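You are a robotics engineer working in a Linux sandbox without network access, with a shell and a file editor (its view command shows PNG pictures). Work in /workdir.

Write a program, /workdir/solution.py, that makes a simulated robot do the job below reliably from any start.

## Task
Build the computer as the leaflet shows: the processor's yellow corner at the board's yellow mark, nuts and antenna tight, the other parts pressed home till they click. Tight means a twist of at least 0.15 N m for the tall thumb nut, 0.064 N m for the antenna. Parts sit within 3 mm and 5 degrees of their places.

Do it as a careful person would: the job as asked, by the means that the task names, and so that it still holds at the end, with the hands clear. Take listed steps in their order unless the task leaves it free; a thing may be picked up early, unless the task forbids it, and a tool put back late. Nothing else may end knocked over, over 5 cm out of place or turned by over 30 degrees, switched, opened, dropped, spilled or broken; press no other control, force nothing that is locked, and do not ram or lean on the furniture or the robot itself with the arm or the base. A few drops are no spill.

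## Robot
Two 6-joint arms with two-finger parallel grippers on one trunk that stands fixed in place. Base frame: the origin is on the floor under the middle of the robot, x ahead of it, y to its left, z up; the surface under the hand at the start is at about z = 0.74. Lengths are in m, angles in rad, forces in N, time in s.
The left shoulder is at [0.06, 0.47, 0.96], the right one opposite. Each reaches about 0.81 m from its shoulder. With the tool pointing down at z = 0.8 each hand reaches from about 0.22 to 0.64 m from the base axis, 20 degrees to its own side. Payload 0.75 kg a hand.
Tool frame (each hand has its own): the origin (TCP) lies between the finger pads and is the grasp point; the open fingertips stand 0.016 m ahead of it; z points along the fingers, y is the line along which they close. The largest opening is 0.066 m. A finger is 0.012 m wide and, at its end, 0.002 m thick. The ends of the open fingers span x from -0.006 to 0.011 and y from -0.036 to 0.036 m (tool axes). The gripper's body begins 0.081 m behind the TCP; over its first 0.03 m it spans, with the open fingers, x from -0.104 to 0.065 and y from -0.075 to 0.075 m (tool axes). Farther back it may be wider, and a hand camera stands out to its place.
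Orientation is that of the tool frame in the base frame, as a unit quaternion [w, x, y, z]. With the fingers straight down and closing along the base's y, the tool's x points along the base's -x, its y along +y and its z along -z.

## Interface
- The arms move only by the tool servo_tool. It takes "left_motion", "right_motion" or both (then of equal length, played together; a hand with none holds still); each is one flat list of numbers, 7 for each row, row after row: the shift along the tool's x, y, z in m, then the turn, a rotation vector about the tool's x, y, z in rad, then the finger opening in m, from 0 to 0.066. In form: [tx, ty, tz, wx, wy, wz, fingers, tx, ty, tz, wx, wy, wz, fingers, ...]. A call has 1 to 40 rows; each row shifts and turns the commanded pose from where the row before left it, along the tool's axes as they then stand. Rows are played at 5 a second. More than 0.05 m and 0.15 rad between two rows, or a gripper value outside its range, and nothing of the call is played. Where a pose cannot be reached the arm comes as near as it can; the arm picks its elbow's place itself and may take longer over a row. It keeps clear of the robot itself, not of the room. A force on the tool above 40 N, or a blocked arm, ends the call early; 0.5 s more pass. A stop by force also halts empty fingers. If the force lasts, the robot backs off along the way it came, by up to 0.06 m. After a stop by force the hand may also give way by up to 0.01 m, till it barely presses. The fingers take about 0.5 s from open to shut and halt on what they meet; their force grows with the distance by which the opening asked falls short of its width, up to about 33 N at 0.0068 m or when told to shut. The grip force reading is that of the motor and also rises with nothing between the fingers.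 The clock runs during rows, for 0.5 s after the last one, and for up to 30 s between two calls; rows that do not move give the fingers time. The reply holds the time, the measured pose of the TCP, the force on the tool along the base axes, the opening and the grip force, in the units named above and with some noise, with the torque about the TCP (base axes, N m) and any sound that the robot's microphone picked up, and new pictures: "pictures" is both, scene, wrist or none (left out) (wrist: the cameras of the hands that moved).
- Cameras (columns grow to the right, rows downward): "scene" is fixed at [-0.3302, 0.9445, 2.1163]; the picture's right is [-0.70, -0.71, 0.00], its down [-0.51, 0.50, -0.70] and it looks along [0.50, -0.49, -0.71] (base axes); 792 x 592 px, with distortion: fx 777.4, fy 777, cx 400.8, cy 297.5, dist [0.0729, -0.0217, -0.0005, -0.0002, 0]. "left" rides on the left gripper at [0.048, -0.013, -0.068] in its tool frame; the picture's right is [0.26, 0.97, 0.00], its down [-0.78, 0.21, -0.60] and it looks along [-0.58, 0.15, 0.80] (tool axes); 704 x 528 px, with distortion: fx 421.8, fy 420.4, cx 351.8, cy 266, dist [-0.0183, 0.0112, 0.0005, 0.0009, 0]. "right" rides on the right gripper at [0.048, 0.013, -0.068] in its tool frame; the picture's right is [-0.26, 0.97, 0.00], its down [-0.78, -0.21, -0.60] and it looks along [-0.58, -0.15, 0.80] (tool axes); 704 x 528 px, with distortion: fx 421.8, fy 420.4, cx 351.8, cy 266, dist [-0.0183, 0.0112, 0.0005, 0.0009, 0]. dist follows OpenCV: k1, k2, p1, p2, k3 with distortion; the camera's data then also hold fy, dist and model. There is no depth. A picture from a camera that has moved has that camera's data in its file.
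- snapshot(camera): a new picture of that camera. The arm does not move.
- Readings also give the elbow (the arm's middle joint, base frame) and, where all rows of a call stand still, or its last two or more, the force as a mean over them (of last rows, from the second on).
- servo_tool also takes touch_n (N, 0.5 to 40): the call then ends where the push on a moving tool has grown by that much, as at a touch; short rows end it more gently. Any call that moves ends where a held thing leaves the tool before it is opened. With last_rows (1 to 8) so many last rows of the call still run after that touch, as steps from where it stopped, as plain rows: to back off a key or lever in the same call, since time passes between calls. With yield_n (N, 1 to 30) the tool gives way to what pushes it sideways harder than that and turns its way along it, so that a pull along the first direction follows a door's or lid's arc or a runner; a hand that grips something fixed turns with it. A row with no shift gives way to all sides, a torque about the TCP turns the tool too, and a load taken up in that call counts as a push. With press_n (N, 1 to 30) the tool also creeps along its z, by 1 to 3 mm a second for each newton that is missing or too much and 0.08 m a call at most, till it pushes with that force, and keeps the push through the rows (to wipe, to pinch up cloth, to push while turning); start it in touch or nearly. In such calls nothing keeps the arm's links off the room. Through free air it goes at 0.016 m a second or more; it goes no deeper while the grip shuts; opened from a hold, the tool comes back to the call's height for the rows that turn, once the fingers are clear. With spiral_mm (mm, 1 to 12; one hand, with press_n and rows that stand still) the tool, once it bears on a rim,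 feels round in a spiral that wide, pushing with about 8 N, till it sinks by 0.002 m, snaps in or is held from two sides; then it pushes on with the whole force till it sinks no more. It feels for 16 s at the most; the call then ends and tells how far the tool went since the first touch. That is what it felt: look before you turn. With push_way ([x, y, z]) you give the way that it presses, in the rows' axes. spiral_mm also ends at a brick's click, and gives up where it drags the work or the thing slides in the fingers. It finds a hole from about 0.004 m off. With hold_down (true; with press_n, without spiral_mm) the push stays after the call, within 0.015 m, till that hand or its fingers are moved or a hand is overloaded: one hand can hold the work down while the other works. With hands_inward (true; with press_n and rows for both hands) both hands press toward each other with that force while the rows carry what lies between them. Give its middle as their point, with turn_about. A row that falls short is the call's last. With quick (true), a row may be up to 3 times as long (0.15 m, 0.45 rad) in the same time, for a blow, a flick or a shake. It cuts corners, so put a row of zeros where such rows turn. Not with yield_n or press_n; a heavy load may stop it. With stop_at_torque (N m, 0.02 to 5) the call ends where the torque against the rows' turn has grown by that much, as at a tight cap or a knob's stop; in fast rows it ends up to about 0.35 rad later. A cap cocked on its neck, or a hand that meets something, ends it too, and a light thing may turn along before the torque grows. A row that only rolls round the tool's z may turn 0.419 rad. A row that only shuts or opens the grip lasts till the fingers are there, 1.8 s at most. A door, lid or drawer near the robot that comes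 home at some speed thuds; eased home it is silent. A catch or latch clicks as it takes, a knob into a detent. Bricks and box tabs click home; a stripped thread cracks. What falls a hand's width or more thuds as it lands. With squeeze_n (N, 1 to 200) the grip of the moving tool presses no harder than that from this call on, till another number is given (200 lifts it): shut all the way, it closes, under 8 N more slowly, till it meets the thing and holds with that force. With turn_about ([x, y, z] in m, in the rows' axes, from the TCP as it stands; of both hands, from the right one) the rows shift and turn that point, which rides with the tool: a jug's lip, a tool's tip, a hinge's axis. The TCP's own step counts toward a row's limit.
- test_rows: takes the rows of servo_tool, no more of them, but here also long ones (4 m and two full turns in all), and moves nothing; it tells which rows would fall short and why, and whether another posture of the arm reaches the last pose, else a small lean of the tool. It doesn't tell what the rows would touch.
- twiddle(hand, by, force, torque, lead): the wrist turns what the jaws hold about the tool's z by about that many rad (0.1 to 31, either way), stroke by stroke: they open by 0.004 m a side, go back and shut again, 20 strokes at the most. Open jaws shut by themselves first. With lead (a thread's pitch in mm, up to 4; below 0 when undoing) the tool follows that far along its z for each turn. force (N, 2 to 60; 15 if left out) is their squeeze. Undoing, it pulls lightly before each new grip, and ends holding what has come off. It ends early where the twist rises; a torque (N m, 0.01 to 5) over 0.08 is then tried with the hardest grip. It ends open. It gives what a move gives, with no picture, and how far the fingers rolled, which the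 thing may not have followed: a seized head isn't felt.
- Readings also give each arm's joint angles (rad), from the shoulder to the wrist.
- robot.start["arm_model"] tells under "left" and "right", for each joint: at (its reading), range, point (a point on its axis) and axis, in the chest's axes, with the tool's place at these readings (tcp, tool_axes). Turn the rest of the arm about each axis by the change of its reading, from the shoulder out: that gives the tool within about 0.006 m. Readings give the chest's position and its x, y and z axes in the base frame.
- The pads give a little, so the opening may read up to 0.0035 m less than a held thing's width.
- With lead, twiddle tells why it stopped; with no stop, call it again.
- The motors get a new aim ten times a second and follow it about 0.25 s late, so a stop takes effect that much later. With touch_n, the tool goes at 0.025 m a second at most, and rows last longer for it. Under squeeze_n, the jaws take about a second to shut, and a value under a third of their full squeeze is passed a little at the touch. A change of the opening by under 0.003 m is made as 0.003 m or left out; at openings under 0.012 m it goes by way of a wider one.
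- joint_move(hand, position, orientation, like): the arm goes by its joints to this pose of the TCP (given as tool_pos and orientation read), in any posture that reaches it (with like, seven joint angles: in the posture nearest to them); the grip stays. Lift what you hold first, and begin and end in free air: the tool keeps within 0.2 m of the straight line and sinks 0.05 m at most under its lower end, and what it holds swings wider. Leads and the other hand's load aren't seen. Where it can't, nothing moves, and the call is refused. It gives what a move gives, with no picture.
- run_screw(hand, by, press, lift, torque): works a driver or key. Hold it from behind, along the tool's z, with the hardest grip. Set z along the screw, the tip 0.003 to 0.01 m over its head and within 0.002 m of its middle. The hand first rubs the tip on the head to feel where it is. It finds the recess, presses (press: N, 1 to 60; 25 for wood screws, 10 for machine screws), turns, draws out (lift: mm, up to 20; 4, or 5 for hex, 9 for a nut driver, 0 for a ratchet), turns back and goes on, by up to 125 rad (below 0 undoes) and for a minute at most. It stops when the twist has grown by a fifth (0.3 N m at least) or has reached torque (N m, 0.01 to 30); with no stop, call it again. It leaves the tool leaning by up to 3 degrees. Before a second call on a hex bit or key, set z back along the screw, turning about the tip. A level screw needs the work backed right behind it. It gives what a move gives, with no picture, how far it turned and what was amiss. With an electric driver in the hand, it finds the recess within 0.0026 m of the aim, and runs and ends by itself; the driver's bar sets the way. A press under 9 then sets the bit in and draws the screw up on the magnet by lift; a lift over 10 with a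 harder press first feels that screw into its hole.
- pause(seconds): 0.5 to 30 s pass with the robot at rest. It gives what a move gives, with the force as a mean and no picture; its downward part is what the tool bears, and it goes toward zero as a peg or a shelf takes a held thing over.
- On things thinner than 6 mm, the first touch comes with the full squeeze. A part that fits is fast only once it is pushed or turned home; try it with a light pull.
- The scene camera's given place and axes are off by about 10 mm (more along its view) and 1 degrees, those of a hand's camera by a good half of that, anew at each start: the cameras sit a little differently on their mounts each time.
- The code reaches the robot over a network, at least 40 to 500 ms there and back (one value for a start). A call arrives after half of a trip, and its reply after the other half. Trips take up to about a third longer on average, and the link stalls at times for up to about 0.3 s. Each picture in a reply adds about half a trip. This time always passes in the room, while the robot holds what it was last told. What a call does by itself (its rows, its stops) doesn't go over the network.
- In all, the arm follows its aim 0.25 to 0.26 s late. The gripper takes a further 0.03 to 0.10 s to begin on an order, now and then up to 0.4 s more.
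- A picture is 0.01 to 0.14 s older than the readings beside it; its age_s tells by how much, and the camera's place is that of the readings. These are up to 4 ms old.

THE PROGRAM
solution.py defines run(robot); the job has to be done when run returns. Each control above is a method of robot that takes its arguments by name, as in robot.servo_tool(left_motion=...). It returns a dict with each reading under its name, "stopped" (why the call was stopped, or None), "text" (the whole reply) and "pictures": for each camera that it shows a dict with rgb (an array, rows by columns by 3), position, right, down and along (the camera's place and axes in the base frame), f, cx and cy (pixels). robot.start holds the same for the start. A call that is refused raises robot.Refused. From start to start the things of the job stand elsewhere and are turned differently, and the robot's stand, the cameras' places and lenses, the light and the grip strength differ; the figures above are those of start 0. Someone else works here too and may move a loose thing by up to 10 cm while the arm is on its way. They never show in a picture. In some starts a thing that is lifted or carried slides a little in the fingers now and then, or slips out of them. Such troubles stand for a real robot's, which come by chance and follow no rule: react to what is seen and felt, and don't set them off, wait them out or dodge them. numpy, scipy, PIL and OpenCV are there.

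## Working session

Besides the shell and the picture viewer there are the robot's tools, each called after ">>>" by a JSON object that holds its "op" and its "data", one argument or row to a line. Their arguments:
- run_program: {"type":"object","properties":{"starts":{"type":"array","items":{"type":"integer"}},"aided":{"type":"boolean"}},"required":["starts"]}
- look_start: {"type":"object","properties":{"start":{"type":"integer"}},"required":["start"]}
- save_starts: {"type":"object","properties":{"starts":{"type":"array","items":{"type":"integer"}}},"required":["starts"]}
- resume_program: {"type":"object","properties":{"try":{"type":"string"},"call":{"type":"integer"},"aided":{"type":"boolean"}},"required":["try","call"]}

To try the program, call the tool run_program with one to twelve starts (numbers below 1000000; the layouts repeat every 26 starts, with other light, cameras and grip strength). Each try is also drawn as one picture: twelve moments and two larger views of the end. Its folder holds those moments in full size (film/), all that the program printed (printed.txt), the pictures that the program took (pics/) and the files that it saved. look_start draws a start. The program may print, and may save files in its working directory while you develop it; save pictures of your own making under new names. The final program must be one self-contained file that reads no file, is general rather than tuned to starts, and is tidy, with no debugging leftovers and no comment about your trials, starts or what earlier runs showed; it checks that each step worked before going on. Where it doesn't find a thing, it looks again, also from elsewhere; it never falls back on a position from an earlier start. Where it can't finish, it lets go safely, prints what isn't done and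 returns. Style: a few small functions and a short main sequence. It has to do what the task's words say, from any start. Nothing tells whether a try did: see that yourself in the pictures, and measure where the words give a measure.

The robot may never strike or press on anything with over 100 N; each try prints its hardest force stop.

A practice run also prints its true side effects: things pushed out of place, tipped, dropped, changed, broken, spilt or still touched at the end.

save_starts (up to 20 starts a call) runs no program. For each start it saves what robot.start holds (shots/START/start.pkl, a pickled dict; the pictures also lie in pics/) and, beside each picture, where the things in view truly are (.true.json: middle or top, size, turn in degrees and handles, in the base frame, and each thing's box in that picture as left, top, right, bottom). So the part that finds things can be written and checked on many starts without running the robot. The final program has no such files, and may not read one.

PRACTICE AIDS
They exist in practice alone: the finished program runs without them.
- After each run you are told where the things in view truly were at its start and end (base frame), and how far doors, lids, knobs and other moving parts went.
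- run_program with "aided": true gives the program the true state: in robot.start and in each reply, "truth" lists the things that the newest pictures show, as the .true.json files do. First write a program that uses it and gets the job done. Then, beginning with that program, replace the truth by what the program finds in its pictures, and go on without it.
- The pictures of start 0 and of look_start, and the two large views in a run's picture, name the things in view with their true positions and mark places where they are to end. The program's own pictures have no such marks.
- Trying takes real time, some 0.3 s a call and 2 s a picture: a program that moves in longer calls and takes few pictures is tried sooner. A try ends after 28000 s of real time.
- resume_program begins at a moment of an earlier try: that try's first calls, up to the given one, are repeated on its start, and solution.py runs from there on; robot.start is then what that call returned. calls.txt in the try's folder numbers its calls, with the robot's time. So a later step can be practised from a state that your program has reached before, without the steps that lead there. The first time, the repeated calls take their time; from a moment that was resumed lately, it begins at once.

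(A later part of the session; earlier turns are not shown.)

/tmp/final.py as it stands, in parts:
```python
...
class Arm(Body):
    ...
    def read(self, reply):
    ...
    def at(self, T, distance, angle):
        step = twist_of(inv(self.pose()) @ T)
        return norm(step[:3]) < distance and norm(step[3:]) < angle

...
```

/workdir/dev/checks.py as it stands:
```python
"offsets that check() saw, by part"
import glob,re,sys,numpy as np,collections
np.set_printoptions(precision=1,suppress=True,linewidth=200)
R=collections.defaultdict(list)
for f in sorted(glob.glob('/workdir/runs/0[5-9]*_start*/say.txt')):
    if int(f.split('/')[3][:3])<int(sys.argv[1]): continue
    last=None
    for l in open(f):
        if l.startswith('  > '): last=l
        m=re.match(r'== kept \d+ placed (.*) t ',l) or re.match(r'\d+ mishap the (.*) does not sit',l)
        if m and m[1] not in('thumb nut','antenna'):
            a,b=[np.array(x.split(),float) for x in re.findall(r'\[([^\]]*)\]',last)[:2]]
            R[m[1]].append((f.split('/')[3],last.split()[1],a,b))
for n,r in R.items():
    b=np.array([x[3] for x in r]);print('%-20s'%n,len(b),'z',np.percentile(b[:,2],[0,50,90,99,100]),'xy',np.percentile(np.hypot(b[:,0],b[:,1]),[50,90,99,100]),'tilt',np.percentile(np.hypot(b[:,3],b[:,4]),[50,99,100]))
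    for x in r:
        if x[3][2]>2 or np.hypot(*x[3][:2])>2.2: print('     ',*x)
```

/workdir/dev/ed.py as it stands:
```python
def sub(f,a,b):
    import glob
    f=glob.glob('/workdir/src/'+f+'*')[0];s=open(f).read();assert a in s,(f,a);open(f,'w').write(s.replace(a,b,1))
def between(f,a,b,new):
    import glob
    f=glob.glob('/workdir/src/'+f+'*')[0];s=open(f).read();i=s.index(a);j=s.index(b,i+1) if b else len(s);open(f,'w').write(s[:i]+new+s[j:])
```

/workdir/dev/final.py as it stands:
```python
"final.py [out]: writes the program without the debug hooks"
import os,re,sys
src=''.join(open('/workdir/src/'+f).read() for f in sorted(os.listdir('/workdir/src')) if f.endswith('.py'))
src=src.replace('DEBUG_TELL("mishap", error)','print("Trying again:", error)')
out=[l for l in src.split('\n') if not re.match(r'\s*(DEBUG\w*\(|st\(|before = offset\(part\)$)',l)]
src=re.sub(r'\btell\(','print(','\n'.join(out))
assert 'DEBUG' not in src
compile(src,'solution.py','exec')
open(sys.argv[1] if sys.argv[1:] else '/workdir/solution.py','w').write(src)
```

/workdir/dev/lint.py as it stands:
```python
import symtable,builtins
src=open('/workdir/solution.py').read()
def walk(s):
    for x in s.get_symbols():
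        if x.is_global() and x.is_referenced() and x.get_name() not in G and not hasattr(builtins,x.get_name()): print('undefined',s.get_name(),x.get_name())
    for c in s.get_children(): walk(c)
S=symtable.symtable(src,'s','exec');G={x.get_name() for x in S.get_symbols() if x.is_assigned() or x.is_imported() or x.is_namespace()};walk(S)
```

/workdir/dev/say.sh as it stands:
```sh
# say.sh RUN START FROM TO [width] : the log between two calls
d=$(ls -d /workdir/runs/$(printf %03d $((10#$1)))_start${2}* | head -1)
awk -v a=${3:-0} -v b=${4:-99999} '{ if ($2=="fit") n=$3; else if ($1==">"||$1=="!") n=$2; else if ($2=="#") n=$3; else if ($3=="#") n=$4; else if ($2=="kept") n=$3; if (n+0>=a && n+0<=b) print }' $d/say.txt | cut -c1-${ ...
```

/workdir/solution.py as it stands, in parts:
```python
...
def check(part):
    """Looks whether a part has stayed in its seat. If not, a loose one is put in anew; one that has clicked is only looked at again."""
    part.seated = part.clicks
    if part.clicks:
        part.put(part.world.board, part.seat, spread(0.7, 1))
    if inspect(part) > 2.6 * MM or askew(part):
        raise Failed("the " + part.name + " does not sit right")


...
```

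>>> {"op": "run_program", "data": {
  "starts": [364,365,366,367,368,369],
  "aided": true
}}

```text
start 364: the program ran to its end; ended at 1856 s after 966 calls; force stops 0; side effects: none; picture: runs/074_start364/film.png
truly, at the start (base frame, m): processor middle [0.684, 0.275, 0.759], turned -75.0 degrees; cooler middle [0.758, 0.378, 0.754], turned -78.0 degrees; tall thumb nut middle [0.635, 0.505, 0.76], turned -124.0 degrees; tall thumb nut middle [0.45, 0.476, 0.76], turned -79.0 degrees; cooler fan middle [0.634, 0.353, 0.748], turned -94.0 degrees; red memory stick middle [0.468, 0.359, 0.763], turned -99.0 degrees; white memory stick middle [0.474, 0.396, 0.763], turned -99.0 degrees; white memory stick middle [0.462, 0.321, 0.763], turned -99.0 degrees; red memory stick middle [0.456, 0.284, 0.763], turned -99.0 degrees; graphics card middle [0.71, -0.28, 0.782], turned -95.0 degrees; sound card middle [0.661, -0.275, 0.773], turned -95.0 degrees; teal drive middle [0.565, -0.153, 0.794], turned -90.0 degrees; teal drive middle [0.565, -0.201, 0.794], turned -90.0 degrees; purple heat sink middle [0.535, -0.275, 0.748], turned -128.0 degrees; yellow flash stick middle [0.331, -0.161, 0.77], turned -69.0 degrees; antenna middle [0.352, -0.217, 0.801], turned -69.0 degrees
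truly, at the end (base frame, m): cooler middle [0.45, 0.094, 0.783], turned -90.0 degrees; tall thumb nut middle [0.404, 0.093, 0.793], turned 155.0 degrees; tall thumb nut middle [0.496, 0.094, 0.793], turned 88.0 degrees; cooler fan middle [0.45, 0.094, 0.805], turned -89.0 degrees; red memory stick middle [0.448, 0.174, 0.778], turned -89.0 degrees; white memory stick middle [0.448, 0.151, 0.778], turned -90.0 degrees; white memory stick middle [0.449, 0.035, 0.778], turned 91.0 degrees; red memory stick middle [0.449, 0.012, 0.778], turned 91.0 degrees; graphics card middle [0.348, 0.112, 0.798], turned -89.0 degrees; sound card middle [0.3, 0.128, 0.788], turned -89.0 degrees; teal drive middle [0.471, -0.043, 0.801], turned -89.0 degrees; teal drive middle [0.472, -0.074, 0.801], turned -90.0 degrees; purple heat sink middle [0.329, -0.004, 0.768], turned -90.0 degrees; yellow flash stick middle [0.372, -0.062, 0.777], turned -90.0 degrees; antenna middle [0.312, -0.063, 0.808], turned -71.0 degrees; memory holder middle [0.463, 0.341, 0.75], turned -99.0 degrees
The computer is built.
calls 966 pictures 219 clock 1855.7 cpu 122

start 365: the program ran to its end; ended at 1798 s after 960 calls; force stops 0; side effects: none; picture: runs/074_start365/film.png
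truly, at the start (base frame, m): processor middle [0.682, 0.31, 0.759], turned -102.0 degrees; cooler middle [0.678, 0.437, 0.754], turned -90.0 degrees; tall thumb nut middle [0.57, 0.554, 0.76], turned -60.0 degrees; tall thumb nut middle [0.396, 0.415, 0.76], turned -106.0 degrees; cooler fan middle [0.643, 0.566, 0.748], turned -106.0 degrees; red memory stick middle [0.517, 0.412, 0.763], turned -84.0 degrees; white memory stick middle [0.514, 0.45, 0.763], turned -84.0 degrees; white memory stick middle [0.521, 0.374, 0.763], turned -84.0 degrees; red memory stick middle [0.525, 0.337, 0.763], turned -84.0 degrees; graphics card middle [0.67, -0.21, 0.782], turned -94.0 degrees; sound card middle [0.621, -0.207, 0.773], turned -94.0 degrees; teal drive middle [0.506, -0.12, 0.794], turned -90.0 degrees; teal drive middle [0.506, -0.168, 0.794], turned -90.0 degrees; purple heat sink middle [0.544, -0.268, 0.748], turned -66.0 degrees; yellow flash stick middle [0.379, -0.154, 0.77], turned -117.0 degrees; antenna middle [0.352, -0.208, 0.801], turned -117.0 degrees
truly, at the end (base frame, m): cooler middle [0.414, 0.143, 0.783], turned -89.0 degrees; tall thumb nut middle [0.368, 0.143, 0.793], turned -133.0 degrees; tall thumb nut middle [0.46, 0.144, 0.793], turned 91.0 degrees; cooler fan middle [0.414, 0.143, 0.805], turned -89.0 degrees; red memory stick middle [0.411, 0.224, 0.779], turned -90.0 degrees; white memory stick middle [0.411, 0.201, 0.778], turned -89.0 degrees; white memory stick middle [0.412, 0.085, 0.778], turned -89.0 degrees; red memory stick middle [0.413, 0.062, 0.778], turned -89.0 degrees; graphics card middle [0.311, 0.162, 0.798], turned -89.0 degrees; sound card middle [0.263, 0.177, 0.788], turned -89.0 degrees; teal drive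 middle [0.435, 0.007, 0.801], turned -90.0 degrees; teal drive middle [0.435, -0.024, 0.801], turned -89.0 degrees; purple heat sink middle [0.293, 0.046, 0.768], turned -90.0 degrees; yellow flash stick middle [0.335, -0.012, 0.777], turned -89.0 degrees; antenna middle [0.275, -0.013, 0.808], turned -68.0 degrees; memory holder middle [0.514, 0.395, 0.75], turned -84.0 degrees
The computer is built.
calls 960 pictures 244 clock 1798.4 cpu 114

start 366: the program ran to its end; ended at 2147 s after 988 calls; force stops 0; side effects: none; picture: runs/074_start366/film.png
truly, at the start (base frame, m): processor middle [0.622, 0.287, 0.759], turned -73.0 degrees; cooler middle [0.738, 0.363, 0.754], turned -84.0 degrees; tall thumb nut middle [0.508, 0.501, 0.76], turned -90.0 degrees; tall thumb nut middle [0.632, 0.463, 0.76], turned -102.0 degrees; cooler fan middle [0.745, 0.471, 0.748], turned -59.0 degrees; red memory stick middle [0.463, 0.364, 0.763], turned -80.0 degrees; white memory stick middle [0.456, 0.401, 0.763], turned -80.0 degrees; white memory stick middle [0.47, 0.326, 0.763], turned -80.0 degrees; red memory stick middle [0.477, 0.289, 0.763], turned -80.0 degrees; graphics card middle [0.704, -0.275, 0.782], turned -101.0 degrees; sound card middle [0.655, -0.266, 0.773], turned -101.0 degrees; teal drive middle [0.544, -0.157, 0.794], turned -94.0 degrees; teal drive middle [0.541, -0.205, 0.794], turned -94.0 degrees; purple heat sink middle [0.554, -0.337, 0.748], turned -123.0 degrees; yellow flash stick middle [0.327, -0.081, 0.77], turned -95.0 degrees; antenna middle [0.321, -0.141, 0.801], turned -95.0 degrees
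truly, at the end (base frame, m): cooler middle [0.453, 0.103, 0.783], turned -89.0 degrees; tall thumb nut middle [0.499, 0.102, 0.793], turned 93.0 degrees; tall thumb nut middle [0.407, 0.102, 0.793], turned 177.0 degrees; cooler fan middle [0.453, 0.103, 0.805], turned 179.0 degrees; red memory stick middle [0.45, 0.183, 0.778], turned -90.0 degrees; white memory stick middle [0.45, 0.16, 0.778], turned -89.0 degrees; white memory stick middle [0.451, 0.044, 0.778], turned 91.0 degrees; red memory stick middle [0.451, 0.021, 0.778], turned 91.0 degrees; graphics card middle [0.35, 0.121, 0.798], turned -89.0 degrees; sound card middle [0.302, 0.136, 0.788], turned -89.0 degrees; teal drive middle [0.474, -0.034, 0.801], turned -89.0 degrees; teal drive middle [0.474, -0.065, 0.801], turned -89.0 degrees; purple heat sink middle [0.332, 0.005, 0.768], turned -90.0 degrees; yellow flash stick middle [0.374, -0.054, 0.777], turned -90.0 degrees; antenna middle [0.314, -0.054, 0.808], turned -81.0 degrees; memory holder middle [0.46, 0.347, 0.75], turned -80.0 degrees
The computer is built.
calls 988 pictures 234 clock 2147.2 cpu 135

start 367: the program ran to its end; ended at 2101 s after 1002 calls; force stops 0; side effects: none; picture: runs/074_start367/film.png
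truly, at the start (base frame, m): processor middle [0.555, 0.218, 0.759], turned -108.0 degrees; cooler middle [0.77, 0.279, 0.754], turned -56.0 degrees; tall thumb nut middle [0.589, 0.304, 0.76], turned -99.0 degrees; tall thumb nut middle [0.542, 0.294, 0.76], turned -79.0 degrees; cooler fan middle [0.704, 0.435, 0.748], turned -96.0 degrees; red memory stick middle [0.408, 0.284, 0.763], turned -80.0 degrees; white memory stick middle [0.401, 0.322, 0.763], turned -80.0 degrees; white memory stick middle [0.415, 0.247, 0.763], turned -80.0 degrees; red memory stick middle [0.421, 0.209, 0.763], turned -80.0 degrees; graphics card middle [0.658, -0.27, 0.782], turned -77.0 degrees; sound card middle [0.61, -0.281, 0.773], turned -77.0 degrees; teal drive middle [0.497, -0.225, 0.794], turned -96.0 degrees; teal drive middle [0.492, -0.272, 0.794], turned -96.0 degrees; purple heat sink middle [0.511, -0.366, 0.748], turned -80.0 degrees; yellow flash stick middle [0.315, -0.142, 0.77], turned -65.0 degrees; antenna middle [0.34, -0.196, 0.801], turned -65.0 degrees
truly, at the end (base frame, m): cooler middle [0.392, 0.044, 0.783], turned -90.0 degrees; tall thumb nut middle [0.439, 0.043, 0.793], turned 33.0 degrees; tall thumb nut middle [0.347, 0.043, 0.793], turned -124.0 degrees; cooler fan middle [0.392, 0.044, 0.805], turned -89.0 degrees; red memory stick middle [0.391, 0.124, 0.778], turned -90.0 degrees; white memory stick middle [0.391, 0.101, 0.778], turned -90.0 degrees; white memory stick middle [0.391, -0.015, 0.778], turned 90.0 degrees; red memory stick middle [0.391, -0.038, 0.778], turned 90.0 degrees; graphics card middle [0.29, 0.063, 0.798], turned -90.0 degrees; sound card middle [0.244, 0.079, 0.788], turned -90.0 degrees; teal drive middle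 [0.413, -0.124, 0.801], turned -90.0 degrees; teal drive middle [0.413, -0.093, 0.801], turned -90.0 degrees; purple heat sink middle [0.271, -0.053, 0.768], turned 90.0 degrees; yellow flash stick middle [0.313, -0.112, 0.777], turned -90.0 degrees; antenna middle [0.253, -0.112, 0.808], turned -105.0 degrees; memory holder middle [0.407, 0.267, 0.75], turned -80.0 degrees
178 mishap I have lost the thumb nut
The computer is built.
calls 1002 pictures 241 clock 2101.1 cpu 148

start 368: the program ran to its end; ended at 2064 s after 985 calls; force stops 0; side effects: none; picture: runs/074_start368/film.png
truly, at the start (base frame, m): processor middle [0.715, 0.221, 0.759], turned -124.0 degrees; cooler middle [0.694, 0.385, 0.754], turned -97.0 degrees; tall thumb nut middle [0.432, 0.464, 0.76], turned -111.0 degrees; tall thumb nut middle [0.568, 0.468, 0.76], turned -108.0 degrees; cooler fan middle [0.633, 0.469, 0.748], turned -89.0 degrees; red memory stick middle [0.508, 0.35, 0.763], turned -82.0 degrees; white memory stick middle [0.502, 0.387, 0.763], turned -82.0 degrees; white memory stick middle [0.513, 0.312, 0.763], turned -82.0 degrees; red memory stick middle [0.518, 0.274, 0.763], turned -82.0 degrees; graphics card middle [0.653, -0.251, 0.782], turned -100.0 degrees; sound card middle [0.605, -0.242, 0.773], turned -100.0 degrees; teal drive middle [0.505, -0.166, 0.794], turned -90.0 degrees; teal drive middle [0.505, -0.214, 0.794], turned -90.0 degrees; purple heat sink middle [0.441, -0.315, 0.748], turned -102.0 degrees; yellow flash stick middle [0.347, -0.132, 0.77], turned -90.0 degrees; antenna middle [0.347, -0.192, 0.801], turned -90.0 degrees
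truly, at the end (base frame, m): cooler middle [0.452, 0.099, 0.783], turned -89.0 degrees; tall thumb nut middle [0.498, 0.099, 0.793], turned 90.0 degrees; tall thumb nut middle [0.406, 0.098, 0.793], turned 175.0 degrees; cooler fan middle [0.452, 0.099, 0.805], turned -90.0 degrees; red memory stick middle [0.45, 0.18, 0.778], turned -89.0 degrees; white memory stick middle [0.45, 0.157, 0.778], turned -90.0 degrees; white memory stick middle [0.451, 0.041, 0.778], turned -89.0 degrees; red memory stick middle [0.451, 0.018, 0.779], turned -89.0 degrees; graphics card middle [0.35, 0.118, 0.798], turned -89.0 degrees; sound card middle [0.302, 0.133, 0.788], turned -89.0 degrees; teal drive middle [0.473, -0.037, 0.801], turned -90.0 degrees; teal drive middle [0.473, -0.068, 0.801], turned -89.0 degrees; purple heat sink middle [0.331, 0.002, 0.768], turned -90.0 degrees; yellow flash stick middle [0.373, -0.057, 0.777], turned -91.0 degrees; antenna middle [0.313, -0.057, 0.808], turned -71.0 degrees; memory holder middle [0.504, 0.333, 0.75], turned -81.0 degrees
The computer is built.
calls 985 pictures 236 clock 2064.1 cpu 139

start 369: the program ran to its end; ended at 2101 s after 1045 calls; force stops 0; side effects: none; picture: runs/074_start369/film.png
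truly, at the start (base frame, m): processor middle [0.622, 0.237, 0.759], turned -98.0 degrees; cooler middle [0.645, 0.319, 0.754], turned -98.0 degrees; tall thumb nut middle [0.558, 0.421, 0.76], turned -73.0 degrees; tall thumb nut middle [0.463, 0.436, 0.76], turned -96.0 degrees; cooler fan middle [0.693, 0.409, 0.748], turned -101.0 degrees; red memory stick middle [0.474, 0.307, 0.763], turned -96.0 degrees; white memory stick middle [0.478, 0.345, 0.763], turned -96.0 degrees; white memory stick middle [0.47, 0.269, 0.763], turned -96.0 degrees; red memory stick middle [0.466, 0.231, 0.763], turned -96.0 degrees; graphics card middle [0.663, -0.276, 0.782], turned -66.0 degrees; sound card middle [0.618, -0.297, 0.773], turned -66.0 degrees; teal drive middle [0.488, -0.222, 0.794], turned -92.0 degrees; teal drive middle [0.487, -0.27, 0.794], turned -92.0 degrees; purple heat sink middle [0.486, -0.335, 0.748], turned -79.0 degrees; yellow flash stick middle [0.378, -0.192, 0.77], turned -70.0 degrees; antenna middle [0.398, -0.249, 0.801], turned -70.0 degrees
truly, at the end (base frame, m): cooler middle [0.391, 0.046, 0.783], turned -89.0 degrees; tall thumb nut middle [0.345, 0.045, 0.793], turned -147.0 degrees; tall thumb nut middle [0.437, 0.045, 0.793], turned 161.0 degrees; cooler fan middle [0.391, 0.046, 0.805], turned -180.0 degrees; red memory stick middle [0.389, 0.126, 0.778], turned -89.0 degrees; white memory stick middle [0.389, 0.103, 0.778], turned -89.0 degrees; white memory stick middle [0.39, -0.013, 0.779], turned 91.0 degrees; red memory stick middle [0.39, -0.036, 0.778], turned 91.0 degrees; graphics card middle [0.289, 0.064, 0.798], turned -90.0 degrees; sound card middle [0.241, 0.079, 0.788], turned -89.0 degrees; teal drive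 middle [0.412, -0.091, 0.801], turned -90.0 degrees; teal drive middle [0.413, -0.122, 0.801], turned -89.0 degrees; purple heat sink middle [0.27, -0.052, 0.768], turned -90.0 degrees; yellow flash stick middle [0.312, -0.11, 0.777], turned -90.0 degrees; antenna middle [0.252, -0.111, 0.808], turned -134.0 degrees; memory holder middle [0.464, 0.291, 0.75], turned -96.0 degrees
397 mishap I have lost the fan
876 mishap the fingers have slipped off the antenna
The computer is built.
calls 1045 pictures 240 clock 2100.8 cpu 130
```

```bash
cd /workdir && python3 dev/checks.py 74; bash dev/say.sh 074 369 825 900 170 | grep -v "fit " | head -30; cat > /tmp/e3.py <<'E'
exec(open('/workdir/dev/ed.py').read())
sub('k','''    """Looks whether a part has stayed in its seat. If not, a loose one is put in anew; one that has clicked is only looked at again."""''','''    """Looks whether a part has stayed in its seat. If not, a loose one is put in anew; one that has clicked is never pulled at."""''')
E
python3 /tmp/e3.py; python3 dev/final.py && python3 dev/lint.py; awk 'length>135' solution.py; grep -c DEBUG solution.py; diff dev/final_072.py solution.py; cp solution.py dev/final_075.py
```

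```text
processor            6 z [0.4 0.5 0.6 0.7 0.7] xy [0.8 1.2 1.3 1.3] tilt [1.  1.6 1.6]
cooler               6 z [-0.3  0.1  0.2  0.2  0.2] xy [0.7 1.2 1.5 1.6] tilt [0.5 0.5 0.5]
fan                  6 z [-0.6 -0.4  0.   0.2  0.2] xy [0.8 1.1 1.3 1.3] tilt [0.2 0.8 0.8]
white memory stick   12 z [-0.5 -0.2 -0.   0.1  0.1] xy [0.4 0.8 1.1 1.1] tilt [0.5 1.7 1.8]
red memory stick     12 z [-0.8 -0.5  0.5  0.6  0.6] xy [0.4 0.7 1.  1. ] tilt [0.7 1.4 1.4]
drive                12 z [0.2 0.5 0.6 0.6 0.6] xy [0.2 0.3 0.4 0.4] tilt [0.1 0.3 0.3]
flash stick          6 z [0.3 0.5 0.6 0.6 0.6] xy [0.2 0.3 0.3 0.3] tilt [0.2 0.3 0.3]
heat sink            6 z [0.8 0.9 0.9 1.  1. ] xy [0.1 0.1 0.1 0.1] tilt [0.4 0.5 0.5]
graphics card        6 z [-0.9 -0.6 -0.3 -0.2 -0.2] xy [0.5 0.7 0.8 0.8] tilt [0.6 1.3 1.3]
sound card           6 z [-0.1  0.2  0.8  0.9  0.9] xy [0.3 0.4 0.4 0.4] tilt [0.5 2.3 2.3]
  > 829 [ 0.1  0.   4.6  0.1 -0.   0.3] [-0.2  0.   4.3 -0.1 -0.1  0.1] 0.62 F [ 2.5  2.9 16. ] true z 24 [3.9 3.1 0.4] 0
   . left travel [0.3  0.46 1.02] spare 0.007 1
   . stroke 5.372 0.0034 0.0126 ('true z 24',)
   . stroke 5.39 0.0025 0.0126 ('true z 23',)
   . stroke 5.388 0.0017 0.0127 ('true z 22',)
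  ! 870 servo_tool {'stop_at_torque': 0.07} stopped in row 28 (right hand): the torque grew by the amount asked; the commanded pose is now the measured one []
   . stroke 3.66 0.0011 0.0128 ('true z 21',)
  ! 876 servo_tool {'stop_at_torque': 0.07} stopped in row 11 (right hand): the torque grew by the amount asked; the commanded pose is now the measured one []
   . stroke 1.455 0.0009 0.0052 ('true z 21',)
876 mishap the fingers have slipped off the antenna
== kept 876 mishap  t 1776.6
   . plan [ 0.8  0.4 57.6 -1.3  4.9 30. ] -30.0 [1.07 0.46 1.78 0.01 0.94 1.03] [1.07 0.46 1.79 0.01 0.94 1.03]
   . right travel [ 0.261 -0.106  0.902] spare 0.0001 1
   . at grip [ 0.8 -0.2  0.2 -0.  -0.1 -0.1]
  ! 899 servo_tool {'stop_at_torque': 0.07} stopped in row 5 (right hand): the torque grew by the amount asked; the commanded pose is now the measured one []
   . stroke 0.611 0.0002 0.0128 ('true z 21',)
0
1099c1099
<         self.twist, self.clicks, self.done = twist, clicks and not twist, False
---
>         self.twist, self.clicks, self.seated, self.done = twist, clicks and not twist, False, False
1782,1783c1782,1785
<     """Looks whether a part has stayed in its seat after the fingers let go."""
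<     part.done = False
---
>     """Looks whether a part has stayed in its seat. If not, a loose one is put in anew; one that has clicked is never pulled at."""
>     part.seated = part.clicks
>     if part.clicks:
>         part.put(part.world.board, part.seat, spread(0.7, 1))
1786d1787
<     part.done = True
1813c1814
<     if not part.done:
---
>     if not part.seated:
1823c1824
<         part.done = True
---
>         part.seated = True
1826a1828
>     part.done = True
```

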